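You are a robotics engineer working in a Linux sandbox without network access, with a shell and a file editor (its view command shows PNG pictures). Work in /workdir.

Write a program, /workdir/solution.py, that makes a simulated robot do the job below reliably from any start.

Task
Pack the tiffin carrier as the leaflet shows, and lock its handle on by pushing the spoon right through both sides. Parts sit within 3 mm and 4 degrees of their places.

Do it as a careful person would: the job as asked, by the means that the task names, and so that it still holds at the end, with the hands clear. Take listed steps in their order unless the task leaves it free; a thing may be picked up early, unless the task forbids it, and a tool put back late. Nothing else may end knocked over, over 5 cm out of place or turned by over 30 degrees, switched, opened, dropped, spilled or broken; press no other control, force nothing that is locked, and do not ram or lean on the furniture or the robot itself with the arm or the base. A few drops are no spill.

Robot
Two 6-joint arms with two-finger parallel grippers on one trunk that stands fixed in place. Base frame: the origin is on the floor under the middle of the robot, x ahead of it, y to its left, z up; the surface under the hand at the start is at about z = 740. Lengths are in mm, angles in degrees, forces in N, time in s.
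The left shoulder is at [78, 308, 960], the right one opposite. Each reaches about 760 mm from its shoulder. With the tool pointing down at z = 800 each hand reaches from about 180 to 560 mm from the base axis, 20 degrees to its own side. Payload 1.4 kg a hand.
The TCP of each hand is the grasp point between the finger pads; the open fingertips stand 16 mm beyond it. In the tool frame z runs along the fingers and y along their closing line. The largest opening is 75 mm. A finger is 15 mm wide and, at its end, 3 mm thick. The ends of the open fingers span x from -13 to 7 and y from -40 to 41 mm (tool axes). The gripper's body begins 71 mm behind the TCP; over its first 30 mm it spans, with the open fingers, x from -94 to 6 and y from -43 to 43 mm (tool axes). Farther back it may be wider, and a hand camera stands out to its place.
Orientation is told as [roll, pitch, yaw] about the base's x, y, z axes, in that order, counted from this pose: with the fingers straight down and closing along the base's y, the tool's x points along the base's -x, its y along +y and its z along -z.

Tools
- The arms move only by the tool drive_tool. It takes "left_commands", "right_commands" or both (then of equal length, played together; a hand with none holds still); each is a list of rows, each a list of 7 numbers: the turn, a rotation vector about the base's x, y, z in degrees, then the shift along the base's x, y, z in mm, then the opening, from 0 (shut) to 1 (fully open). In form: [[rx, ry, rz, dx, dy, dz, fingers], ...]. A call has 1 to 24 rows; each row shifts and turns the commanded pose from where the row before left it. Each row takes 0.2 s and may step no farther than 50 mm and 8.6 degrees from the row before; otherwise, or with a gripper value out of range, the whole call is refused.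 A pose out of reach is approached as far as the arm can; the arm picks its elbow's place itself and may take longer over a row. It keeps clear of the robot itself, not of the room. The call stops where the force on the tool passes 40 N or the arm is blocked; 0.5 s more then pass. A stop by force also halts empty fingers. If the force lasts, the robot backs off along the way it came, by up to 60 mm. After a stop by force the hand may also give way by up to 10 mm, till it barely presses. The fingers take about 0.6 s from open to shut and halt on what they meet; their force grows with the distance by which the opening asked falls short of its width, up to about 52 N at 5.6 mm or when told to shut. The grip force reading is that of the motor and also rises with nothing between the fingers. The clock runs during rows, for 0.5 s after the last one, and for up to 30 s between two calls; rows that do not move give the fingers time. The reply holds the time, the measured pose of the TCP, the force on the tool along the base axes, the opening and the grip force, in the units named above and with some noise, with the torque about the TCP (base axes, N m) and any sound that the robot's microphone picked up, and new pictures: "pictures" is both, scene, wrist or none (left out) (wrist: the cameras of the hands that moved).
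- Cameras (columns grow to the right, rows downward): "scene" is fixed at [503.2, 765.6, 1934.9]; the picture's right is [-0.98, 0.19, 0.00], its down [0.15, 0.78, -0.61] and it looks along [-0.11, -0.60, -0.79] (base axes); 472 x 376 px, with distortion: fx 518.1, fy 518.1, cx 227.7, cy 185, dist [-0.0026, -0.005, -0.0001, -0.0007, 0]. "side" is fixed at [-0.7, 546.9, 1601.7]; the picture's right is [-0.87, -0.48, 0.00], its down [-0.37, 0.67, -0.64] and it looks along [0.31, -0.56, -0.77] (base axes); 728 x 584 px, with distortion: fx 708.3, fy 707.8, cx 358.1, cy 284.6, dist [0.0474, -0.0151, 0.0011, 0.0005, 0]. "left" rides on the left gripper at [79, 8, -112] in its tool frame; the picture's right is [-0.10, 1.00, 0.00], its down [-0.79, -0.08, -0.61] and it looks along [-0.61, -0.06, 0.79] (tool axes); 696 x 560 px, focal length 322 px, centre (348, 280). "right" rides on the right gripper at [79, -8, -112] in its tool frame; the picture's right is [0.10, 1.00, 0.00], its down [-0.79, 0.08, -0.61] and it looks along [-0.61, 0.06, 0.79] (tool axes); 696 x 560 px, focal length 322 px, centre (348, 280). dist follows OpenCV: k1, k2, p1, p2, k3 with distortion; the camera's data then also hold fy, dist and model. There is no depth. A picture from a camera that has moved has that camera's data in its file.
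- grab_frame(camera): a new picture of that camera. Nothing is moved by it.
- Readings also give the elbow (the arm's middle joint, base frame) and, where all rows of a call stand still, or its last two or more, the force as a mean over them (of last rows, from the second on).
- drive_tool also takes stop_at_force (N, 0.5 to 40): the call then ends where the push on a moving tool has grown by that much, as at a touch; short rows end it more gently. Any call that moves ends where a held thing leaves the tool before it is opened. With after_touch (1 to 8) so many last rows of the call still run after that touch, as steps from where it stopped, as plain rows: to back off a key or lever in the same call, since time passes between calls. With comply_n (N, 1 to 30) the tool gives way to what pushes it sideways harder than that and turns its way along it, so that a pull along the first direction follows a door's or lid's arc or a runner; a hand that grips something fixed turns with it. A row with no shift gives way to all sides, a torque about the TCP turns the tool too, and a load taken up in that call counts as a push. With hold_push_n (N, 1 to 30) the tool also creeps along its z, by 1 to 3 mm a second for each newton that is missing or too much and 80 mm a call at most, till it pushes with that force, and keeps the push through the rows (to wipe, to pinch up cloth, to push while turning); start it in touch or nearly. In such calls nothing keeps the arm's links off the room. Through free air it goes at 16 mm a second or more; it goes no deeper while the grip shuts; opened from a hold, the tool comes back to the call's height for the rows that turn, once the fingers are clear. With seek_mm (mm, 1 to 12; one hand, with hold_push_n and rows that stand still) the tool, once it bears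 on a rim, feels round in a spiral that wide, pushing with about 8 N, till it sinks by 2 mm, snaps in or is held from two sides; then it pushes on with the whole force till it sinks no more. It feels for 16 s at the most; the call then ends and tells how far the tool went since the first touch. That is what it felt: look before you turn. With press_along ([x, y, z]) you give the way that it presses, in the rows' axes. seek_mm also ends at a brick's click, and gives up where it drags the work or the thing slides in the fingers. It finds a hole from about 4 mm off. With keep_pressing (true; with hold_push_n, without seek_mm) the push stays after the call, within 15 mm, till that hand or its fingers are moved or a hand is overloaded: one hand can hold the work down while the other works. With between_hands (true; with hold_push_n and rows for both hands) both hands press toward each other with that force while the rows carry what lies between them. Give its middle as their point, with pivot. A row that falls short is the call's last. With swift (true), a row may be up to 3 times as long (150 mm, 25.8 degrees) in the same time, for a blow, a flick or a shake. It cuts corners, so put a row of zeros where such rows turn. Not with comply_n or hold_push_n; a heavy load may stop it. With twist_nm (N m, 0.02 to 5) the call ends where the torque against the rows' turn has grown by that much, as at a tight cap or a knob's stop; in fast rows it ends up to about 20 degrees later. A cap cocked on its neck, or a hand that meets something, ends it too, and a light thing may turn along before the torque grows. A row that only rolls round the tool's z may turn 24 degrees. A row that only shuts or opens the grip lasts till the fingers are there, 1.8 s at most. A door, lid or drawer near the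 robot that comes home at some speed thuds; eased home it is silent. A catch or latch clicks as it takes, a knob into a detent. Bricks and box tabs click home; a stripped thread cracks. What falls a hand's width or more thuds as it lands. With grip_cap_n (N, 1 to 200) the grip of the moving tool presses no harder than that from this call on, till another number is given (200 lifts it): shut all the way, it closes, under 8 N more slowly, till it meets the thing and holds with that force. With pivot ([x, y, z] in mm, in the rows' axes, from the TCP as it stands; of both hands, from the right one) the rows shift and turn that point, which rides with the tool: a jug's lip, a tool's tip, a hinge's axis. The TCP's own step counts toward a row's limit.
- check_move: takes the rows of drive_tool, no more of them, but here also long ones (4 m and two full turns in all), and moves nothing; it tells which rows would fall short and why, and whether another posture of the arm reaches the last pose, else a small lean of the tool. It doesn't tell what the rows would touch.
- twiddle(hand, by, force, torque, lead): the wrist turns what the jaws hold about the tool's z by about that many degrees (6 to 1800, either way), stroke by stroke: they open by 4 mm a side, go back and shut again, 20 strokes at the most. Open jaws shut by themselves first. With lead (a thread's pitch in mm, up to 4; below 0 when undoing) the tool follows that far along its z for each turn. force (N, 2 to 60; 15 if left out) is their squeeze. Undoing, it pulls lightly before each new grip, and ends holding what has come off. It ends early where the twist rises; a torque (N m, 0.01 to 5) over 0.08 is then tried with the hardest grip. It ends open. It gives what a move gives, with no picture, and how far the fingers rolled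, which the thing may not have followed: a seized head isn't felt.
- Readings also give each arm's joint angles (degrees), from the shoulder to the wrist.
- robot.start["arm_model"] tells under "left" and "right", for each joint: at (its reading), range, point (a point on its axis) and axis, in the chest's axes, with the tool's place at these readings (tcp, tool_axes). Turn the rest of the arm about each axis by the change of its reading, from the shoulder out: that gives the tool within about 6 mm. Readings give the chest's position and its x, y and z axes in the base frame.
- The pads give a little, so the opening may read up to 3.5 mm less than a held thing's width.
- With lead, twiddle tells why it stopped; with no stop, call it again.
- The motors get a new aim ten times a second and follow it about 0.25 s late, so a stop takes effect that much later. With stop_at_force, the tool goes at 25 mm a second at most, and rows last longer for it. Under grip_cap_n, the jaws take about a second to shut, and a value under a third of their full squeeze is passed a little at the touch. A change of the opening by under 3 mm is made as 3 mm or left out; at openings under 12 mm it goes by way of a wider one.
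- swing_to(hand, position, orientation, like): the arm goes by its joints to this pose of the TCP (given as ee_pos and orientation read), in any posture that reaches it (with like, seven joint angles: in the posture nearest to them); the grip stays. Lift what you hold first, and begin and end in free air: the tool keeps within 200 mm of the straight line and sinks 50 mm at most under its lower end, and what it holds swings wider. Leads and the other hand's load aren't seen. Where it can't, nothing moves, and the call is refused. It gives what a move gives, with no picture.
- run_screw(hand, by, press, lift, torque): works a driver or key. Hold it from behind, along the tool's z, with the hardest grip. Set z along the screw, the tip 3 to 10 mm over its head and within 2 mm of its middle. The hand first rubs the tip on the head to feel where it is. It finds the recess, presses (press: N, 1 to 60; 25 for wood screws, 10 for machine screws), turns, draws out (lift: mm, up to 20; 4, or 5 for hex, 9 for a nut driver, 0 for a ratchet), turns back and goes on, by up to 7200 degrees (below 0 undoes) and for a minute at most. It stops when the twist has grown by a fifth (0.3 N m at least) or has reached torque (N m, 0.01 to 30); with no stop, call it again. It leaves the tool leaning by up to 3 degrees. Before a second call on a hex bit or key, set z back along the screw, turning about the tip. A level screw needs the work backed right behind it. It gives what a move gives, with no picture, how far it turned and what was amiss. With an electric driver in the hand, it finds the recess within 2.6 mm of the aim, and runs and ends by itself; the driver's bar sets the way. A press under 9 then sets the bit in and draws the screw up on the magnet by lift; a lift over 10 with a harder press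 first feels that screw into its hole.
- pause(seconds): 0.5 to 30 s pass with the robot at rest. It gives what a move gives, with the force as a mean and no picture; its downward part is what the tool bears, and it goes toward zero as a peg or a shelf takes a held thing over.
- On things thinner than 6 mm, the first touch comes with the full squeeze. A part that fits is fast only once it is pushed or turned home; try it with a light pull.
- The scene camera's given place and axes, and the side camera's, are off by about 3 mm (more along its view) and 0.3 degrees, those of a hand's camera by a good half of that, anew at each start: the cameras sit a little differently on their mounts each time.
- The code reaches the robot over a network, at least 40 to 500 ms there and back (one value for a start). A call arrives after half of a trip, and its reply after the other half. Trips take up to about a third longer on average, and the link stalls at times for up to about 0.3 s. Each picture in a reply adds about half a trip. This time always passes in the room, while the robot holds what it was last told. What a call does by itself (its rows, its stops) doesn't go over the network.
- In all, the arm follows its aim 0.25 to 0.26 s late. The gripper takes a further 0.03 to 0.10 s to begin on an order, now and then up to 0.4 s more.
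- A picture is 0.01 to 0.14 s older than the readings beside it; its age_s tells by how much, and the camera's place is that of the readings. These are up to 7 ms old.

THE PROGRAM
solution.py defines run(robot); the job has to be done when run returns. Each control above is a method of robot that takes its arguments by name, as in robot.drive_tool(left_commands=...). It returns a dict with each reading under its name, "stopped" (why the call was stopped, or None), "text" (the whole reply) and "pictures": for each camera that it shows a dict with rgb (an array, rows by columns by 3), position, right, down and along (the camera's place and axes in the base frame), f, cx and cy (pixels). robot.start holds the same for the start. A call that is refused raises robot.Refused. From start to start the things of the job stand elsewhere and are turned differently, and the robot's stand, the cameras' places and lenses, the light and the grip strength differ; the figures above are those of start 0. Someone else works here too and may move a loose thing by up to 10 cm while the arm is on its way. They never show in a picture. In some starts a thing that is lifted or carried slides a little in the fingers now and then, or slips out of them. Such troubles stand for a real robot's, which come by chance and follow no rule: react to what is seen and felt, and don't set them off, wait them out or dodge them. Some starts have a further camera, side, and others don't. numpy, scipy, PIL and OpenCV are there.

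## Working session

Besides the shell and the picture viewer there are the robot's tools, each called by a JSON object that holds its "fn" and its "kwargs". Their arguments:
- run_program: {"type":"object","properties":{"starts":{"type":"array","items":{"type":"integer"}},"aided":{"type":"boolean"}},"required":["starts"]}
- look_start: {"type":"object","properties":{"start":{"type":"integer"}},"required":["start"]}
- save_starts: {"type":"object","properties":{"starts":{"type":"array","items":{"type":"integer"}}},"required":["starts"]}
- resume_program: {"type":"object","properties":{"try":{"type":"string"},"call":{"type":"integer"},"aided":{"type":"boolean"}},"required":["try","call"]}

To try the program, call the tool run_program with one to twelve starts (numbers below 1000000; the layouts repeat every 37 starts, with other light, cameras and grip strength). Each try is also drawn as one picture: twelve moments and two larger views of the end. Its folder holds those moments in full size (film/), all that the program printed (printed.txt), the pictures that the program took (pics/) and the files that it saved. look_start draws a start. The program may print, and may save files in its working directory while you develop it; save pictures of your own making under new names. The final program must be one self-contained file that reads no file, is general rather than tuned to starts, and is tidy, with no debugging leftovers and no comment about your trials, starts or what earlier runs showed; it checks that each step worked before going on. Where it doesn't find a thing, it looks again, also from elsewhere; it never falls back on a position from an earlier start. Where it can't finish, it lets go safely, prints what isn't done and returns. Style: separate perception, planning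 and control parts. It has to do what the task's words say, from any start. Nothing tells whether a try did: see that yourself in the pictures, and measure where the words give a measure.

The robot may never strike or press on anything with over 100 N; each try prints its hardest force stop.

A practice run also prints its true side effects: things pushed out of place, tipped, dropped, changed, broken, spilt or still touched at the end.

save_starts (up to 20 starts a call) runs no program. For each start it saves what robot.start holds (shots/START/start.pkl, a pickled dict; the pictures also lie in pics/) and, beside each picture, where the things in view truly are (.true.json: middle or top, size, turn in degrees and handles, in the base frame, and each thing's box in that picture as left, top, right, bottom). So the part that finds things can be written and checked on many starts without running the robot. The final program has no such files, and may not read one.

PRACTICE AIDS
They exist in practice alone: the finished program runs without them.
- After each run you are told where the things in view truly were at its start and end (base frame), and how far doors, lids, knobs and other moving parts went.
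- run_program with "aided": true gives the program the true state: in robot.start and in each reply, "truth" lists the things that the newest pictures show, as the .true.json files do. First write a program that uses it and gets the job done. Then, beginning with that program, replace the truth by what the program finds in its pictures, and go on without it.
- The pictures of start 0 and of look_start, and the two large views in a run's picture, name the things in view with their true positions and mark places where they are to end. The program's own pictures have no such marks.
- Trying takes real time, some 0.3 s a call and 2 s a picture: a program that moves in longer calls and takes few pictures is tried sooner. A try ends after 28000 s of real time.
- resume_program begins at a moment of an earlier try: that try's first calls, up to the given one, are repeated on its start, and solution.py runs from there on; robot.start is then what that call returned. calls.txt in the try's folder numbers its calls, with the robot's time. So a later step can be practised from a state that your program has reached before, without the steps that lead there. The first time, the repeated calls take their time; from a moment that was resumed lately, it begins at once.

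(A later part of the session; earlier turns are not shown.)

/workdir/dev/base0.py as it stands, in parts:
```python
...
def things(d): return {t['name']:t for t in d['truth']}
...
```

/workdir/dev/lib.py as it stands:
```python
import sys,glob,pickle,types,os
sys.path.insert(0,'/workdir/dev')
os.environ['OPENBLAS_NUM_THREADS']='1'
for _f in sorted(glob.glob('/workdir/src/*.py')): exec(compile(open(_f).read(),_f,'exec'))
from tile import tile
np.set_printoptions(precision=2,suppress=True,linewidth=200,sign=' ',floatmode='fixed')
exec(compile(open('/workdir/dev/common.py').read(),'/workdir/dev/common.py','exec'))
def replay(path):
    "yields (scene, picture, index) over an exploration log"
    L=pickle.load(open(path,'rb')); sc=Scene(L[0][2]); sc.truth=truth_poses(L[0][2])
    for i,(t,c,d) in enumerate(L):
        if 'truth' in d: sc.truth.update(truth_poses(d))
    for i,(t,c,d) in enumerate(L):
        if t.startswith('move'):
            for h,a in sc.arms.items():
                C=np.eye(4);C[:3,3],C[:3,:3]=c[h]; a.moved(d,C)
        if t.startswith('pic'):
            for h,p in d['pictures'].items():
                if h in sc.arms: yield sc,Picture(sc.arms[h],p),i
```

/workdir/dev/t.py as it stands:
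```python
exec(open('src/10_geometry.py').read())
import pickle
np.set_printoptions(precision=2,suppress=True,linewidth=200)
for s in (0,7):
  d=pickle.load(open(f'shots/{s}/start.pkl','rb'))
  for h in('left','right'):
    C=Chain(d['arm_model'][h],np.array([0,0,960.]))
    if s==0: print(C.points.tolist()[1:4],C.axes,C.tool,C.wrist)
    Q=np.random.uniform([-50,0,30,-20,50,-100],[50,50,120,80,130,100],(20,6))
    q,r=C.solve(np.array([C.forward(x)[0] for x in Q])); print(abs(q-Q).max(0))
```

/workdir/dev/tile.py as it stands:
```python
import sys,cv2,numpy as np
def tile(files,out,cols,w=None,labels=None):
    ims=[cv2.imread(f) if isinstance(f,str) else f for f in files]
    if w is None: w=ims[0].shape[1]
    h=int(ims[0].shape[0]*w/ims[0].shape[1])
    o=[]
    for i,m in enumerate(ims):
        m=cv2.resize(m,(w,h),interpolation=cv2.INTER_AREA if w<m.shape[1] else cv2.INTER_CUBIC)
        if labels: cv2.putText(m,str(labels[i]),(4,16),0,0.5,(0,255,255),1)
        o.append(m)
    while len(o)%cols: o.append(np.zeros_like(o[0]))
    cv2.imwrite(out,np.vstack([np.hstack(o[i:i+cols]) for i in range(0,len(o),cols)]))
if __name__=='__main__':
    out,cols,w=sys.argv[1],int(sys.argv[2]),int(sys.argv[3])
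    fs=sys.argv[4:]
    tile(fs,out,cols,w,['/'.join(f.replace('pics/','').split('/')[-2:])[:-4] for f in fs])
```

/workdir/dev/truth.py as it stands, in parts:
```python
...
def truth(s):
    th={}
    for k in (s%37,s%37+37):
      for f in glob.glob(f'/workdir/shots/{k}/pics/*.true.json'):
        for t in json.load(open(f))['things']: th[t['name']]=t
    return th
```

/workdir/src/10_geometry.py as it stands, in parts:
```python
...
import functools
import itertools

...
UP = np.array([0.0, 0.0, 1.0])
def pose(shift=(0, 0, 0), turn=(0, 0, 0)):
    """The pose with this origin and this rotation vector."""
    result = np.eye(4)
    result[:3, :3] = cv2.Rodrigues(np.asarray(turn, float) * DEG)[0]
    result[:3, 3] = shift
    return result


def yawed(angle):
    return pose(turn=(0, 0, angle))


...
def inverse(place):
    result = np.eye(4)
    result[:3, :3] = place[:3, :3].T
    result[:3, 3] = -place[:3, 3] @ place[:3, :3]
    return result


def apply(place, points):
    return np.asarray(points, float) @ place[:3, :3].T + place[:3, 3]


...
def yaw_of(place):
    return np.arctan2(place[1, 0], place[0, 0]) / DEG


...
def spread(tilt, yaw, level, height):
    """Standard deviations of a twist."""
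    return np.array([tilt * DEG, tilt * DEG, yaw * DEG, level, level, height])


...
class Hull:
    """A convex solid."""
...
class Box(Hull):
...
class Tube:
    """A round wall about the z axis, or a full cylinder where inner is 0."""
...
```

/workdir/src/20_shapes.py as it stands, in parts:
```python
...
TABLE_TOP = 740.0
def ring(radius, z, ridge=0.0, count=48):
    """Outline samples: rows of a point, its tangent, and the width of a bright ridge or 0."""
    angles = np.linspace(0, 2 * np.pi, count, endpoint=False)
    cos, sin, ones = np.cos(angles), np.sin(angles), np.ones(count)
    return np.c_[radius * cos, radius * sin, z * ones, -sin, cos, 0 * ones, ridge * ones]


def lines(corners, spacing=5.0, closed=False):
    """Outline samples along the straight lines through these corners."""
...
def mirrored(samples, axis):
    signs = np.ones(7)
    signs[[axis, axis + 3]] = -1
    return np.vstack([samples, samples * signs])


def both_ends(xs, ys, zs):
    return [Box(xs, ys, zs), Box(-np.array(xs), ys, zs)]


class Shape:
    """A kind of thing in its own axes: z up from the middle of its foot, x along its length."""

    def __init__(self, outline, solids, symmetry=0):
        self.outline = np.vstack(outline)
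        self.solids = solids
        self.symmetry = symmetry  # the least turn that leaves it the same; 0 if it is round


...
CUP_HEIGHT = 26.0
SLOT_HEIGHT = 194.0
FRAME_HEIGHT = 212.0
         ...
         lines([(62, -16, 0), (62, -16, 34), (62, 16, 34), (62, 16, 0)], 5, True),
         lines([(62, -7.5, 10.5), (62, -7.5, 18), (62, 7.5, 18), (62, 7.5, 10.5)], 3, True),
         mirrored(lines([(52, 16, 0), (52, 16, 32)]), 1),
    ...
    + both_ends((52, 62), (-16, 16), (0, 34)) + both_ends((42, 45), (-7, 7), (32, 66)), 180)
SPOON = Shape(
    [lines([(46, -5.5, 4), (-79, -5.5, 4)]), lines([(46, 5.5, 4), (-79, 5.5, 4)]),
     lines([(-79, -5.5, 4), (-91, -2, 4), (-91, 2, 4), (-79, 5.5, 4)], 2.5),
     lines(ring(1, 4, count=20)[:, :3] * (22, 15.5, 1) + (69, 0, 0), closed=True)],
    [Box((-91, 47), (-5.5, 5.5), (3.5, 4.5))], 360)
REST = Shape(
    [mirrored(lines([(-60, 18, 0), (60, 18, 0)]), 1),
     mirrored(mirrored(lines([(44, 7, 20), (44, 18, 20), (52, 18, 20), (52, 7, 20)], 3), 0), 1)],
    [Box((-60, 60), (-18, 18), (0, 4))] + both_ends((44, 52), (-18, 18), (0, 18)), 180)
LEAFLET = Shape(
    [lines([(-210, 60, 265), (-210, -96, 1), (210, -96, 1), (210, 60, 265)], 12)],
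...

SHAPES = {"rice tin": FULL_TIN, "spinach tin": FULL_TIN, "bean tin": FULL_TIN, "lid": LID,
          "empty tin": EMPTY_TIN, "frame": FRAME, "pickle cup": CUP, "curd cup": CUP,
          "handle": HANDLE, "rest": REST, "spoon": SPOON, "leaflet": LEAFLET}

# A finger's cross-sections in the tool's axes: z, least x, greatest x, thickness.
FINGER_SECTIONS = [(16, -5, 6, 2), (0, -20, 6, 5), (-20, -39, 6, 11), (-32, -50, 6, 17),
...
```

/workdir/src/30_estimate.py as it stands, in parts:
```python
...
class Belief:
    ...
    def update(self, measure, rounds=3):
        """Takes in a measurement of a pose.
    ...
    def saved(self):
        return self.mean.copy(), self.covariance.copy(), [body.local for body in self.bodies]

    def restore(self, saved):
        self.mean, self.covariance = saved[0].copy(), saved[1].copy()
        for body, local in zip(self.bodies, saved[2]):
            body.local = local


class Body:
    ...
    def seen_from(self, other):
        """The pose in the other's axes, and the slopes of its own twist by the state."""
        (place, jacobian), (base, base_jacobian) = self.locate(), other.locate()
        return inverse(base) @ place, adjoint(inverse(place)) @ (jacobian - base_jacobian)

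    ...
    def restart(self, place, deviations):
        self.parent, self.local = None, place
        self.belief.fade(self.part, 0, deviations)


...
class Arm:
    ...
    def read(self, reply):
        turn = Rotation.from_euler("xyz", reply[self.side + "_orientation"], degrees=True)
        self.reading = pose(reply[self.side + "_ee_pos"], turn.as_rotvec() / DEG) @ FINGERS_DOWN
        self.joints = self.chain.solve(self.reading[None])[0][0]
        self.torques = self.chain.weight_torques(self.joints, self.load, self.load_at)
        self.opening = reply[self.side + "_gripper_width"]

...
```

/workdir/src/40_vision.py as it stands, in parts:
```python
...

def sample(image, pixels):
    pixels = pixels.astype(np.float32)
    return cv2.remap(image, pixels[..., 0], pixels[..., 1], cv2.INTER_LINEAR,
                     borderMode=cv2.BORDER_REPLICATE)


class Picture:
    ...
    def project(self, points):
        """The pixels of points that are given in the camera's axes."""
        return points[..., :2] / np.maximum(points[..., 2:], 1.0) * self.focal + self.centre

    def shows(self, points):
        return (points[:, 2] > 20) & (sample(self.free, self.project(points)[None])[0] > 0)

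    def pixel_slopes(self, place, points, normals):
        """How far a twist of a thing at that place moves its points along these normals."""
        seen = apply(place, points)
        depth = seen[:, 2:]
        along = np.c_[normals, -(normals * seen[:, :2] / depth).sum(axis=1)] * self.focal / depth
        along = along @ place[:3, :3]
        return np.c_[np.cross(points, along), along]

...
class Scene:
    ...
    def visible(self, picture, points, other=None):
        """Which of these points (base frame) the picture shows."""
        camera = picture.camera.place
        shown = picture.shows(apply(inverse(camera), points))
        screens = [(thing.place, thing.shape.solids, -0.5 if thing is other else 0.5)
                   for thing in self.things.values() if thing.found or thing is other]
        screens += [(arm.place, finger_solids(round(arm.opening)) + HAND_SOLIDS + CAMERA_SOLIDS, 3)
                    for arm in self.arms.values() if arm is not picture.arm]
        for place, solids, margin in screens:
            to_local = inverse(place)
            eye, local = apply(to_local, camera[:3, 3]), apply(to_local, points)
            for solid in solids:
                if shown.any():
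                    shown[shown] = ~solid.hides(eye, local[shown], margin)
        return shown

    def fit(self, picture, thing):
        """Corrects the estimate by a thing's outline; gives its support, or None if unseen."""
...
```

View /workdir/v/a.png

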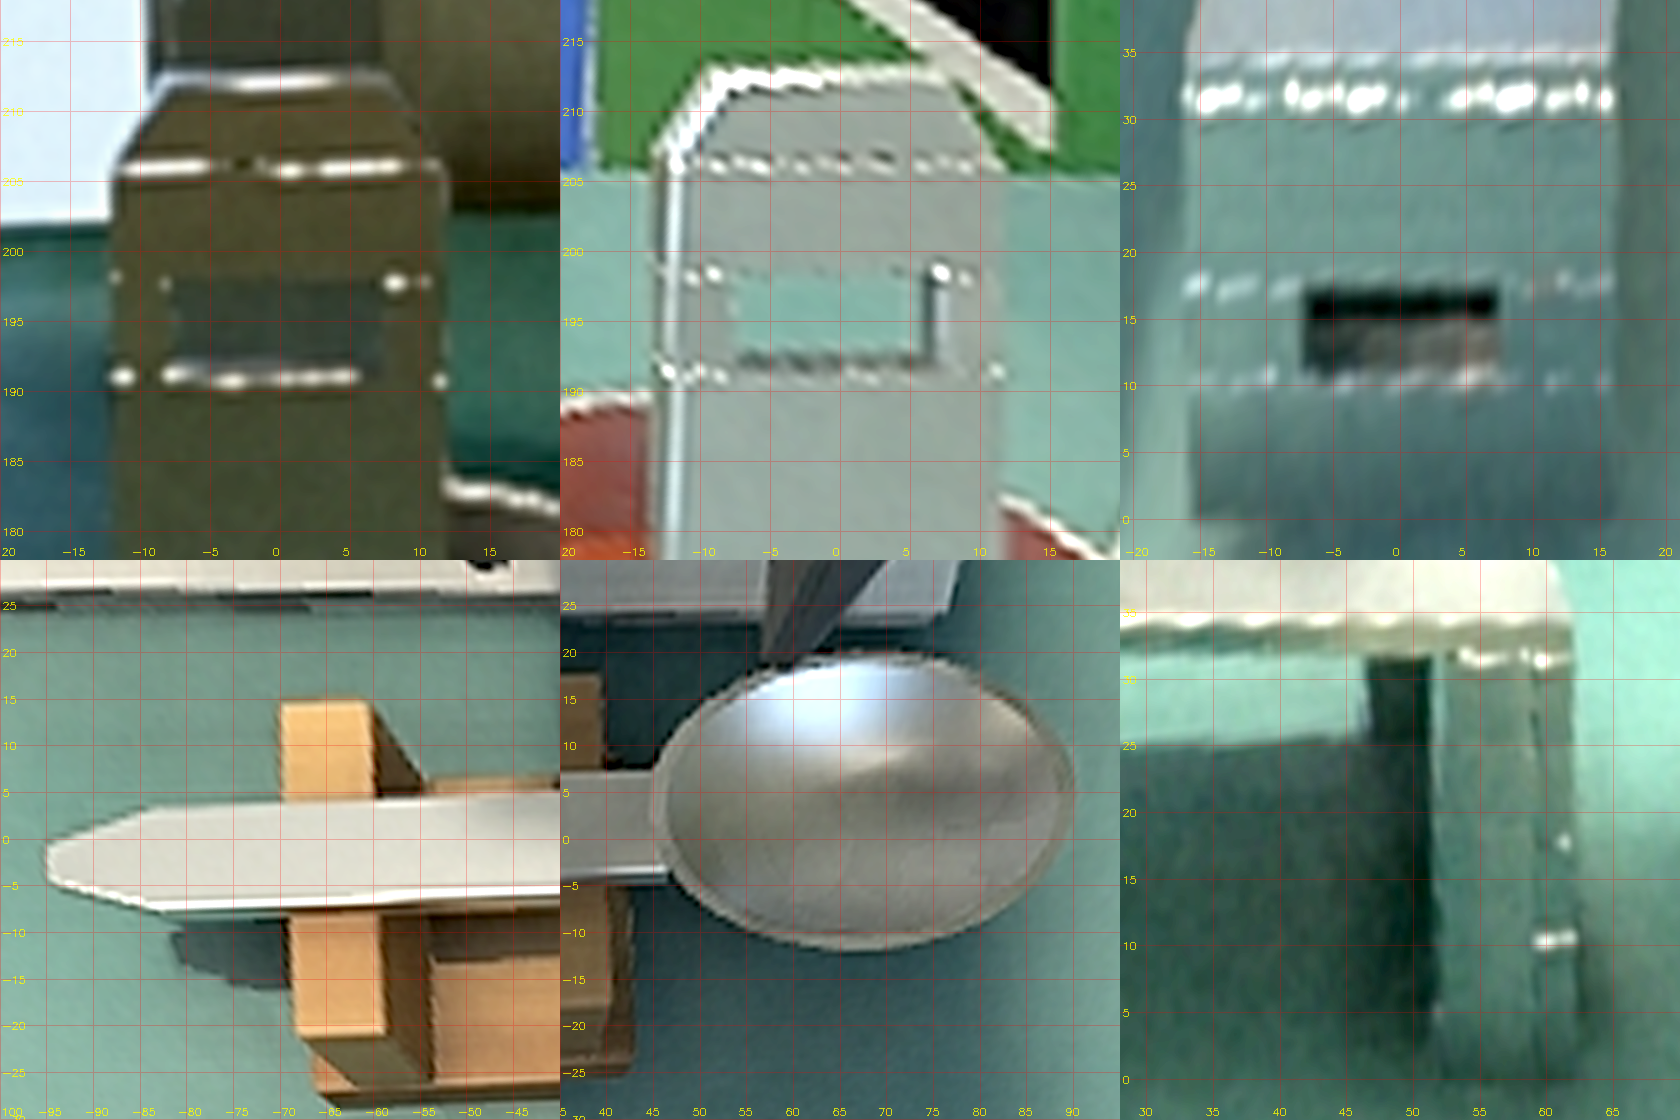

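```bash
cd /workdir && python3 - <<'E'
s=open('src/20_shapes.py').read()
s=s.replace('190.5','191').replace('(62, -7.5, 18), (62, 7.5, 18)','(62, -7.5, 17.5), (62, 7.5, 17.5)').replace('SLOT_HEIGHT = 194.0','SLOT_HEIGHT = 194.5')
a=s.index('SPOON = Shape('); b=s.index('LEAFLET = Shape(')
s=s[:a]+'''SPOON = Shape(
    [mirrored(lines([(45, 6, 2.7), (-79, 6, 2.7)]), 1),
     lines([(-79, -6, 2.7), (-91, -2, 2.2), (-91, 2, 2.2), (-79, 6, 2.7)], 2),
     lines(ring(1, 7.7, count=20)[:, :3] * (22.1, 15.6, 1) + (69, 0, 0), closed=True)],
    [Box((-91, 47), (-6, 6), (0, 2.7))], 360)
REST = Shape(
    [mirrored(lines([(-60, 18, 4), (60, 18, 4)]), 1),
     mirrored(mirrored(lines([(45, 8, 20), (45, 18, 20), (55, 18, 20), (55, 8, 20)], 3), 0), 1)],
    [Box((-60, 60), (-18, 18), (0, 4))] + both_ends((45, 55), (-18, 18), (0, 16)), 180)
'''+s[b:]
open('src/20_shapes.py','w').write(s)
E
cat > dev/col0.py <<'E'
from lib import *
def disc(r0,r1,z): return np.vstack([ring(r,z,count=12)[:,:3] for r in np.linspace(r0,r1,3)])
PT={'rice tin':disc(5,25,30),'spinach tin':disc(5,25,30),'bean tin':disc(5,25,30),'pickle cup':disc(2,10,22),'curd cup':disc(2,10,22),'empty tin':disc(5,30,44),'frame':disc(5,40,8),'lid':disc(30,48,10),'lid k':disc(1,6,26),
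 'handle':lines([(-35,0,69),(35,0,69)])[:,:3],'rest':mirrored(lines([(-40,13,4.5),(40,13,4.5)]),1)[:,:3],'spoon':disc(1,10,8)+[69,0,0],'spoon s':lines([(-70,0,3.5),(40,0,3.5)])[:,:3],'leaflet':lines([(-200,-91,14),(200,-91,14)])[:,:3],'frame t':disc(75,90,1)}
D={k:[] for k in PT}
for path in sorted(glob.glob('runs/010_*/log.pkl')):
  first=True; sup=[]
  for sc,pic,i in replay(path):
    if first:
        for n,t in sc.things.items(): t.restart(sc.truth[n],spread(.05,.3,.3,.1)); t.found=True
        first=False
    cam=pic.camera.place
    for n in sorted(['rice tin','spinach tin','bean tin','empty tin','lid'],key=lambda n:np.linalg.norm(sc.truth[n][:3,3]-cam[:3,3]))+['frame','pickle cup','curd cup']:
        s=sc.belief.saved(); r=sc.fit(pic,sc.things[n]) or 0
        if r<.45: sc.belief.restore(s)
        elif n=='lid': sup.append(round(float(r),2))
    ic=inverse(pic.camera.place); lg=np.log(cv2.GaussianBlur(pic.rgb.astype('f4'),(0,0),1.2)+8)
    G=apply(ic,np.array([(x,y,740) for x in range(250,600,15) for y in range(-400,180,15)])); G=G[pic.shows(G)]
    f=lambda c: np.c_[c[:,0]-c[:,1],c[:,2]-c[:,1],c[:,1]]
    tb=np.median(f(sample(lg,pic.project(G)[None])[0]),axis=0); D.setdefault('TABLE',[]).append(tb)
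    for k,P in PT.items():
        t=sc.things[k if k in sc.things else k[:-2]]; P=apply(t.place,P); P=P[sc.visible(pic,P,t)]
        if len(P)>5: D[k].append(np.median(f(sample(lg,pic.project(apply(ic,P))[None])[0])-tb,axis=0))
  print(path[9:16],sup,end='; ')
print()
for k,v in D.items(): print(f'{k:12}',len(v),*np.percentile(v,[2,15,50,85,98],axis=0).T)
E
python3 dev/col0.py
```

```text
start11 [0.65, 0.61, 0.5, 0.72]; start13 [0.71, 0.58]; start17 [0.59, 0.72, 0.72]; start20 [0.68, 0.62, 0.78, 0.74]; start24 [0.61, 0.45, 0.7, 0.7, 0.77, 0.82]; start25 [0.68, 0.78, 0.71, 0.81, 0.76]; start3/ [0.55, 0.62, 0.72]; start31 [0.73, 0.82, 0.82, 0.74, 0.82, 0.84]; start33 [0.66, 0.69]; start34 [0.73, 0.78, 0.74]; start36 [0.71, 0.81, 0.61]; start8/ [0.78, 0.67, 0.69, 0.75]; 
rice tin     39 [ 0.45  0.49  0.52  0.54  0.57] [-1.13 -1.07 -1.02 -0.98 -0.93] [-0.19 -0.10  0.07  0.14  0.17]
spinach tin  42 [-0.03  0.03  0.07  0.13  0.17] [-0.38 -0.33 -0.24 -0.13 -0.02] [-0.67 -0.37 -0.21 -0.12 -0.10]
bean tin     53 [ 0.81  0.91  0.97  0.99  1.02] [-0.26 -0.21 -0.17 -0.14 -0.09] [-0.95 -0.85 -0.74 -0.68 -0.62]
pickle cup   38 [ 0.57  0.71  0.94  1.09  1.27] [-0.32 -0.26 -0.12  0.09  0.16] [-1.15 -1.04 -0.81 -0.62 -0.55]
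curd cup     35 [ 0.02  0.23  0.28  0.30  0.32] [-0.04 -0.03 -0.00  0.04  0.09] [ 0.09  0.42  0.54  0.64  0.74]
empty tin    37 [ 0.17  0.22  0.26  0.28  0.30] [-0.06 -0.01  0.01  0.06  0.10] [-0.41 -0.28 -0.01  0.39  0.76]
frame        71 [ 0.21  0.24  0.27  0.28  0.30] [-0.03 -0.02 -0.00  0.01  0.05] [-0.12  0.16  0.31  0.49  0.65]
lid          55 [-0.01  0.21  0.25  0.29  0.30] [-0.04 -0.02 -0.00  0.07  0.10] [-0.14  0.13  0.33  0.53  0.59]
lid k        50 [-0.06  0.23  0.27  0.31  0.32] [-0.04 -0.01  0.01  0.10  0.13] [-0.99 -0.81 -0.51 -0.22  0.05]
handle       39 [ 0.04  0.21  0.27  0.29  0.31] [-0.13 -0.06  0.01  0.03  0.09] [-1.04 -0.91 -0.82 -0.67 -0.24]
rest         58 [ 0.22  0.50  0.53  0.55  0.57] [-0.34 -0.33 -0.31 -0.29  0.02] [-0.47 -0.27 -0.20 -0.13  0.09]
spoon        39 [ 0.13  0.22  0.25  0.28  0.29] [-0.01  0.00  0.01  0.03  0.04] [-0.11  0.21  0.44  0.60  0.63]
spoon s      61 [ 0.21  0.23  0.26  0.28  0.38] [-0.14 -0.01  0.00  0.02  0.04] [-0.22  0.08  0.20  0.33  0.37]
leaflet      72 [ 0.22  0.24  0.27  0.29  0.30] [-0.02 -0.01  0.00  0.02  0.04] [ 0.28  0.32  0.38  0.40  0.44]
frame t      72 [-0.07 -0.04 -0.02 -0.00  0.05] [-0.01 -0.01  0.00  0.01  0.02] [-0.06  0.01  0.04  0.09  0.16]
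TABLE        72 [-0.31 -0.29 -0.27 -0.22 -0.19] [-0.11 -0.07 -0.05 -0.01  0.01] [ 4.50  4.58  4.70  4.89  5.04]
```

```bash
cd /workdir && python3 - <<'E'
s=open('src/20_shapes.py').read()
a=s.index('class Shape:'); b=s.index("# A finger's cross-sections")
s=s[:a]+'''def disc(inner, outer, z):
    return np.vstack([ring(radius, z, count=count)
                      for radius, count in zip(np.linspace(inner, outer, 3), (5, 9, 16))])


class Shape:
    """A kind of thing in its own axes: z up from the middle of its foot, x along its length.

    Its patches are pairs of a colour and the points where that colour shows. Its symmetry
    is the least turn that leaves it the same, or 0 if it is round.
    """

    def __init__(self, outline, solids, patches, radius, symmetry=0):
        self.outline, self.solids = np.vstack(outline), solids
        self.patches = [(colour, points[:, :3]) for colour, points in patches]
        self.radius, self.symmetry = radius, symmetry


TIN_HEIGHT, TIN_WALL = 44.0, 51.7
CUP_HEIGHT = 26.0
SLOT_HEIGHT = 194.5
FRAME_HEIGHT = 212.0


def tin(food=None):
    rim, wall = ring(TIN_WALL, 43.1, 2.4, 72), Tube(51, 52.4, 4, 43)
    if not food:
        return Shape([rim, ring(51.2, 4.6)], [wall, Tube(0, 50, 0, 4.5)],
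                     [("steel", disc(6, 45, 44.5)), ("no steel", ring(61, 44.5, count=24))], 53)
    return Shape([rim, ring(52.2, 16.4), ring(52.2, 29)], [wall, Tube(0, 50, 0, 24)],
                 [(food, disc(6, 45, 44.5)), ("no " + food, ring(61, 44.5, count=24))], 53)


def cup(food):
    return Shape([ring(20.15, 25.3, 2, 40)], [Tube(19.4, 20.8, 0, 25), Tube(0, 20, 0, 20)],
                 [(food, disc(3, 15, 26.5)), ("no " + food, ring(27, 26.5, count=24))], 21)


LID = Shape([ring(52.9, 6.3, count=72), ring(10, 25, count=20), ring(11, 10.4, count=20)],
            [Tube(0, 52.5, 0, 6), Tube(0, 25, 0, 9), Tube(0, 10.4, 0, 25.2)],
            [("black", disc(1, 6, 26)), ("steel", disc(28, 46, 10)),
             ("no steel", ring(62, 7, count=24))], 53)
UPRIGHT = np.vstack([
    mirrored(lines([(57.8, 12, 12), (57.8, 12, 170)], 14), 1),
    mirrored(lines([(56, 12, 12), (56, 12, 205)], 14), 1),
    lines([(57.8, -12, 170), (57.8, -12, 206), (57.8, -8, 212),
           (57.8, 8, 212), (57.8, 12, 206), (57.8, 12, 170)], 5),
    lines([(57.8, -7.5, 191), (57.8, -7.5, 198), (57.8, 7.5, 198), (57.8, 7.5, 191)], 4, True)])
FRAME = Shape(
    [ring(56.8, 12), ring(50.3, 7.5), mirrored(UPRIGHT, 0)],
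    [Tube(0, 57, 0, 7), Tube(51, 57, 0, 12)] + both_ends((56, 58), (-12, 12), (0, 211)),
    [("steel", disc(6, 48, 12.5)), ("no steel", ring(66, 12.5, count=24))], 57, 180)
HANDLE_END = np.vstack([
    lines([(62, -16, 0), (62, -16, 34), (62, 16, 34), (62, 16, 0)], 5, True),
    lines([(62, -7.5, 10.5), (62, -7.5, 17.5), (62, 7.5, 17.5), (62, 7.5, 10.5)], 3, True),
    mirrored(lines([(52, 16, 0), (52, 16, 31.5)]), 1),
    lines([(45, -7, 34), (45, -7, 66), (45, 7, 66), (45, 7, 34)], 5, True)])
HANDLE = Shape(
    [mirrored(lines([(-62, 16, 34), (62, 16, 34)], 7), 1), mirrored(HANDLE_END, 0),
     mirrored(lines([(-38, 7.5, 68.3), (38, 7.5, 68.3)], 7), 1),
     mirrored(lines([(-38, 7.5, 55.7), (38, 7.5, 55.7)], 7), 1)],
    [Box((-62, 62), (-16, 16), (31.5, 34)), Box((-42, 42), (-7.5, 7.5), (55.7, 68.3))]
    + both_ends((52, 62), (-16, 16), (0, 34)) + both_ends((42, 45), (-7, 7), (32, 66)),
    [("black", lines([(-38, 0, 69), (38, 0, 69)])),
     ("no black", mirrored(lines([(-38, 22, 69), (38, 22, 69)], 10), 1))], 30, 180)
SPOON = Shape(
    [mirrored(lines([(45, 6, 2.7), (-79, 6, 2.7)]), 1),
     lines([(-79, -6, 2.7), (-91, -2, 2.2), (-91, 2, 2.2), (-79, 6, 2.7)], 2),
     lines(ring(1, 7.7, count=20)[:, :3] * (22.1, 15.6, 1) + (69, 0, 0), closed=True)],
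    [Box((-91, 47), (-6, 6), (0, 2.7)), Box((53, 85), (-11, 11), (0, 7.5))],
    [("steel", lines([(-80, 0, 3.5), (45, 0, 3.5)], 10)),
     ("no steel", mirrored(lines([(-80, 13, 3.5), (30, 13, 3.5)], 15), 1)),
     ("steel", disc(3, 10, 8)[:, :3] + (69, 0, 0)),
     ("no steel", ring(28, 8, count=12)[:, :3] + (69, 0, 0))], 0, 360)
REST = Shape(
    [mirrored(lines([(-60, 18, 4), (60, 18, 4)]), 1),
     mirrored(mirrored(lines([(45, 8, 20), (45, 18, 20), (55, 18, 20), (55, 8, 20)], 3), 0), 1)],
    [Box((-60, 60), (-18, 18), (0, 4))] + both_ends((45, 55), (-18, 18), (0, 16)),
    [("wood", mirrored(lines([(-54, 12, 5), (54, 12, 5)], 9), 1)),
     ("no wood", mirrored(lines([(70, -18, 5), (70, 18, 5)]), 0))], 0, 180)
LEAFLET = Shape(
    [lines([(-210, 38, 265), (-210, -96, 1), (210, -96, 1), (210, 38, 265)], 12)],
    [Hull([(x, y, z) for x in (-210, 210) for y, z in ((-96, 0), (96, 0), (38, 265))])],
    [("steel", lines([(-200, -93, 12), (200, -93, 12)], 20)),
     ("no steel", lines([(-200, -108, 0), (200, -108, 0)], 20)),
     ("steel", mirrored(lines([(200, -93, 12), (200, -70, 58)], 10), 0)),
     ("no steel", mirrored(lines([(222, -96, 0), (222, -86, 20)]), 0))], 0, 360)

SHAPES = {"rice tin": tin("yellow"), "bean tin": tin("red"), "spinach tin": tin("green"),
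          "lid": LID, "frame": FRAME, "empty tin": tin(), "pickle cup": cup("red"),
          "curd cup": cup("steel"), "handle": HANDLE, "rest": REST, "spoon": SPOON,
          "leaflet": LEAFLET}

'''+s[b:]
open('src/20_shapes.py','w').write(s)

s=open('src/40_vision.py').read()
s=s.replace('''def sample(image, pixels):
    pixels = pixels.astype(np.float32)
''','''# Bounds on log(red / green), log(blue / green) and log(green), counted from the table's colour.
COLOURS = {"table": ((-0.45, -0.1, -1.2), (0.13, 0.3, 0.6)),
           "yellow": ((0.3, -2.0, -1.2), (0.85, -0.55, 0.9)),
           "green": ((-0.25, -0.9, -1.4), (0.28, -0.11, 0.25)),
           "red": ((0.62, -0.55, -1.8), (2.0, 0.3, 0.1)),
           "wood": ((0.38, -0.52, -1.0), (0.7, -0.17, 0.4)),
           "steel": ((0.14, -0.13, -0.5), (0.4, 0.2, 2.0)),
           "black": ((0.08, -0.2, -3.0), (0.5, 0.25, -0.3))}
TABLE_GRID = np.mgrid[150:900:4, -640:440:4, 0:1].reshape(3, -1).T + UP * TABLE_TOP


def sample(image, pixels):
    pixels = pixels.astype(np.float32)
''')
s=s.replace('''    def shows(self, points):
        return (points[:, 2] > 20) & (sample(self.free, self.project(points)[None])[0] > 0)
''','''    def values(self, image, points):
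        """What an image holds where these points (base frame) show."""
        pixels = self.project(apply(inverse(self.camera.place), points))
        pixels = np.rint(pixels.clip(0, np.array(self.free.shape[::-1]) - 1)).astype(int)
        return image[pixels[..., 1], pixels[..., 0]]

    def shows(self, points):
        return self.values(self.free, points) > 0

    @functools.cached_property
    def colours(self):
        """A mask for each colour; the table's own colour makes up for the light."""
        red, green, blue = cv2.split(np.log(cv2.GaussianBlur(self.rgb, (0, 0), 1.0) + np.float32(8)))
        shades = cv2.merge([red - green, blue - green, green])
        seen = self.values(shades, TABLE_GRID[::7])[self.shows(TABLE_GRID[::7])]
        table = np.array([-0.26, -0.04, 4.7])
        for width in (0.14, 0.08):
            like = seen[abs(seen - table)[:, :2].max(axis=1) < width]
            table = np.median(like, axis=0) if len(like) > 30 else table
        masks = {name: cv2.inRange(shades, table + low, table + high) > 0
                 for name, (low, high) in COLOURS.items()}
        return {**masks, **{"no " + name: ~mask for name, mask in masks.items()}}

    def likely_places(self, shape, height, count):
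        """The poses on the table at which a shape's colours match best."""
        colour, points = shape.patches[0]
        key = points.mean(axis=0)
        blurred = cv2.blur(self.colours[colour].astype(np.float32), (15, 15)) * self.free
        spots = TABLE_GRID + UP * (height + key[2])
        spots = spots[self.values(blurred, spots) > 0.2]
        ranked = []
        for yaw in range(0, shape.symmetry or 1, 5):
            kept, scores = spots, np.ones(len(spots))
            for colour, points in shape.patches:
                points = kept[:, None] + apply(yawed(yaw), points - key)
                shown = self.shows(points)
                hits = (self.values(self.colours[colour], points) & shown).mean(axis=1)
                scores = scores * (hits + 0.35 * (1 - shown.mean(axis=1)))
                kept, scores = kept[scores > 0.3], scores[scores > 0.3]
            ranked += [(scores[k], yaw, *kept[k]) for k in np.argsort(scores)[-300:]]
        places = []
        for _, yaw, *spot in sorted(ranked, reverse=True):
            if all(math.dist(spot, other) > 25 for other, _ in places):
                places.append((spot, yaw))
            if len(places) == count:
                break
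        return [pose(spot, (0, 0, yaw)) @ pose(-key) for spot, yaw in places]
''')
s=s.replace("shown = picture.shows(apply(inverse(camera), points))","shown = picture.shows(points)")
s=s.rstrip()+'''

    def colour_match(self, picture, thing):
        """How well a thing's colours show where it is thought to be; None if it is hidden."""
        shares = []
        for colour, points in thing.shape.patches:
            points = apply(thing.place, points)
            shown = self.visible(picture, points, thing)
            if shown.mean() > 0.3:
                shares.append(picture.values(picture.colours[colour], points[shown]).mean())
            elif not shares:
                return None
        return np.prod(shares)

    def sight(self, picture, thing, place):
        """Corrects the estimate so that the thing shows about where that place does now."""
        key = np.tile(thing.shape.patches[0][1].mean(axis=0), (2, 1))
        target = picture.project(apply(inverse(picture.camera.place) @ place, key[0]))

        def measure():
            seen, jacobian = thing.seen_from(picture.camera)
            noise = np.hypot(2, 3 * picture.focal / seen[2, 3])
            return (target - picture.project(apply(seen, key[0])), np.full(2, noise ** -2),
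                    picture.pixel_slopes(seen, key, np.eye(2)), jacobian)

        self.belief.update(measure)

    def is_taken(self, place, thing):
        return any(other.found and other is not thing and not other.parent
                   and math.dist(other.place[:2, 3], place[:2, 3])
                   < other.shape.radius + thing.shape.radius - 15
                   for other in self.things.values())

    def search(self, picture, thing, height=0.0):
        """Looks for a thing anywhere on the table; gives the merit of the best match."""
        start, results = self.belief.saved(), []
        places = [place for place in picture.likely_places(thing.shape, height, 3)
                  if not self.is_taken(place, thing)]
        if thing.shape is FRAME:
            places = [place @ yawed(yaw) for place in places for yaw in range(0, 180, 15)]
        for place in places:
            thing.restart(place, spread(0.1, 5, 60, 0.2))
            self.sight(picture, thing, place)
            support = self.fit(picture, thing) or 0
            results.append((support, self.colour_match(picture, thing) or 0, self.belief.saved()))
            self.belief.restore(start)
        return results

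'''
open('src/40_vision.py','w').write(s)
E
sed -i 's/^import itertools$/import itertools\nimport math/' src/10_geometry.py
cat > dev/det0.py <<'E'
from lib import *
import time
# with truth-calibrated cameras: merits of true and false candidates
R={n:([],[],[0]) for n in SHAPES}
for path in sorted(glob.glob('runs/010_*/log.pkl')):
  first=True
  for sc,pic,i in replay(path):
    if first:
        for n,t in sc.things.items(): t.restart(sc.truth[n],spread(.05,.3,.3,.1)); t.found=True
        first=False
    cam=pic.camera.place
    for n in sorted(['rice tin','spinach tin','bean tin','empty tin','lid'],key=lambda n:np.linalg.norm(sc.truth[n][:3,3]-cam[:3,3]))+['frame','pickle cup','curd cup']:
        s=sc.belief.saved(); r=sc.fit(pic,sc.things[n]) or 0
        if r<.45: sc.belief.restore(s)
    for t in sc.things.values(): t.found=False
    for n,t in sc.things.items():
        t0=time.time()
        for sup,col,sv in sc.search(pic,t,16 if n=='spoon' else 0):
            E=inverse(sc.truth[n])@sv[2][sc.belief.bodies.index(t)]; sy=t.shape.symmetry
            ok=np.linalg.norm(E[:2,3])<(8 if n!='leaflet' else 20) and (not sy or abs((yaw_of(E)+sy/2)%sy-sy/2)<5)
            R[n][0 if ok else 1].append((round(float(sup),2),round(float(col),2),path[14:-8],i,int(np.linalg.norm(E[:2,3]))))
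        R[n][2][0]+=time.time()-t0
        if n in('rice tin','bean tin','spinach tin','lid'): t.found=True
    for t in sc.things.values(): t.found=True
pickle.dump(R,open('dev/det0.pkl','wb'))
for n,(a,b,t) in R.items():
    best={}
    for r in a: best[r[2:4]]=max(best.get(r[2:4],r),r)
    a=np.array([r[:2] for r in best.values()])
    print(n,len(a),'t',round(t[0]/72,2),*np.percentile(a,[5,25,50,90],axis=0).T,'\n   false',*sorted(b,key=lambda r:-r[0]*r[1])[:5])
E
time python3 dev/det0.py
```

```text
Still running in the background as job /tmp/bash_jobs.1000/f73ea5a59c67 (pid 2392).
```

```bash
cd /workdir && kill -- -$(cat /tmp/bash_jobs.1000/f73ea5a59c67/pid); sed "s#runs/010_\*/log.pkl#runs/010_start3/log.pkl#" dev/det0.py > dev/t.py && timeout 250 python3 -m cProfile -s tottime dev/t.py 2>&1 | head -48 | cut -c1-220
```

```text
rice tin 2 t 0.0 [ 0.61  0.65  0.69  0.76] [ 0.88  0.90  0.94  0.99] 
   false (0.19, 0.45, '3', 10, 25) (0.12, 0.47, '3', 7, 30) (0.1, 0.53, '3', 3, 31) (0.1, 0.42, '3', 10, 32)
bean tin 5 t 0.01 [ 0.57  0.60  0.62  0.88] [ 0.51  0.56  0.57  0.98] 
   false (0.2, 0.77, '3', 12, 12) (0.2, 0.77, '3', 14, 11) (0.13, 0.55, '3', 14, 22) (0.1, 0.63, '3', 7, 34) (0.13, 0.47, '3', 12, 24)
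spinach tin 3 t 0.01 [ 0.63  0.75  0.90  0.91] [ 0.52  0.61  0.73  0.89] 
   false (0.11, 0.47, '3', 3, 27) (0.12, 0.39, '3', 10, 28) (0.09, 0.51, '3', 10, 37) (0.11, 0.4, '3', 12, 628) (0.1, 0.38, '3', 3, 14)
lid 4 t 0.01 [ 0.55  0.56  0.64  0.74] [ 0.06  0.32  0.65  0.96] 
   false (0.34, 0.4, '3', 3, 497) (0.19, 0.4, '3', 10, 473) (0.16, 0.39, '3', 3, 430) (0.14, 0.33, '3', 5, 500) (0.15, 0.24, '3', 5, 432)
frame 6 t 0.29 [ 0.51  0.55  0.58  0.69] [ 0.91  1.00  1.00  1.00] 
   false (0.54, 0.83, '3', 14, 0) (0.58, 0.71, '3', 14, 0) (0.5, 0.81, '3', 14, 0) (0.45, 0.89, '3', 3, 3) (0.44, 0.89, '3', 3, 2)
empty tin 1 t 0.01 [ 0.73  0.73  0.73  0.73] [ 0.90  0.90  0.90  0.90] 
   false (0.58, 0.93, '3', 3, 10) (0.27, 0.9, '3', 3, 272) (0.28, 0.83, '3', 10, 316) (0.27, 0.84, '3', 14, 315) (0.23, 0.67, '3', 5, 274)
pickle cup 4 t 0.0 [ 0.92  0.93  0.94  0.96] [ 0.89  0.97  1.00  1.00] 
   false
curd cup 1 t 0.01 [ 0.43  0.43  0.43  0.43] [ 0.90  0.90  0.90  0.90] 
   false (0.89, 1.0, '3', 3, 12) (0.21, 0.69, '3', 5, 307) (0.19, 0.66, '3', 3, 668) (0.2, 0.55, '3', 10, 889) (0.14, 0.62, '3', 10, 246)
         13320659 function calls (13271560 primitive calls) in 69.787 seconds

   Ordered by: internal time

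   ncalls  tottime  percall  cumtime  percall filename:lineno(function)
    16591   17.567    0.001   17.567    0.001 40_vision.py:38(project)
   153673   13.906    0.000   13.930    0.000 10_geometry.py:55(apply)
    42540    7.133    0.000    7.151    0.000 _methods.py:98(_clip)
       72    6.654    0.092   57.695    0.801 40_vision.py:65(likely_places)
    11777    5.664    0.000   49.454    0.004 40_vision.py:42(values)
   185793    2.449    0.000    2.449    0.000 {method 'reduce' of 'numpy.ufunc' objects}
      642    1.644    0.003    3.073    0.005 40_vision.py:143(search)
   219977    1.075    0.000    1.075    0.000 {method 'astype' of 'numpy.ndarray' objects}
    92663    1.015    0.000    3.504    0.000 numeric.py:1556(cross)
   198780    1.010    0.000    1.010    0.000 {Rodrigues}
   560828    0.898    0.000    1.387    0.000 numeric.py:1420(normalize_axis_tuple)
    18573    0.828    0.000    2.286    0.000 10_geometry.py:178(forward)
     6996    0.778    0.000    1.322    0.000 40_vision.py:105(<genexpr>)
   278051    0.599    0.000    2.237    0.000 numeric.py:1482(moveaxis)
   198780    0.538    0.000    1.994    0.000 10_geometry.py:29(pose)
     5247    0.509    0.000    0.509    0.000 {remap}
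   285450    0.450    0.000    0.622    0.000 _twodim_base_impl.py:176(eye)
     4717    0.445    0.000    0.445    0.000 {GaussianBlur}
    25113    0.436    0.000    0.676    0.000 10_geometry.py:114(hides)
    12995    0.383    0.000    0.816    0.000 10_geometry.py:149(hides)
    26120    0.346    0.000    0.438    0.000 _index_tricks_impl.py:344(__getitem__)
    18551    0.335    0.000    6.155    0.000 30_estimate.py:153(locate)
    70505    0.277    0.000    3.045    0.000 10_geometry.py:79(adjoint)
48159/30945    0.247    0.000    7.490    0.000 30_estimate.py:63(locate)
      941    0.175    0.000    1.991    0.002 30_estimate.py:26(update)
     1337    0.175    0.000    3.459    0.003 40_vision.py:192(visible)
1944076/1942759    0.173    0.000    0.174    0.000 {built-in method builtins.len}
```

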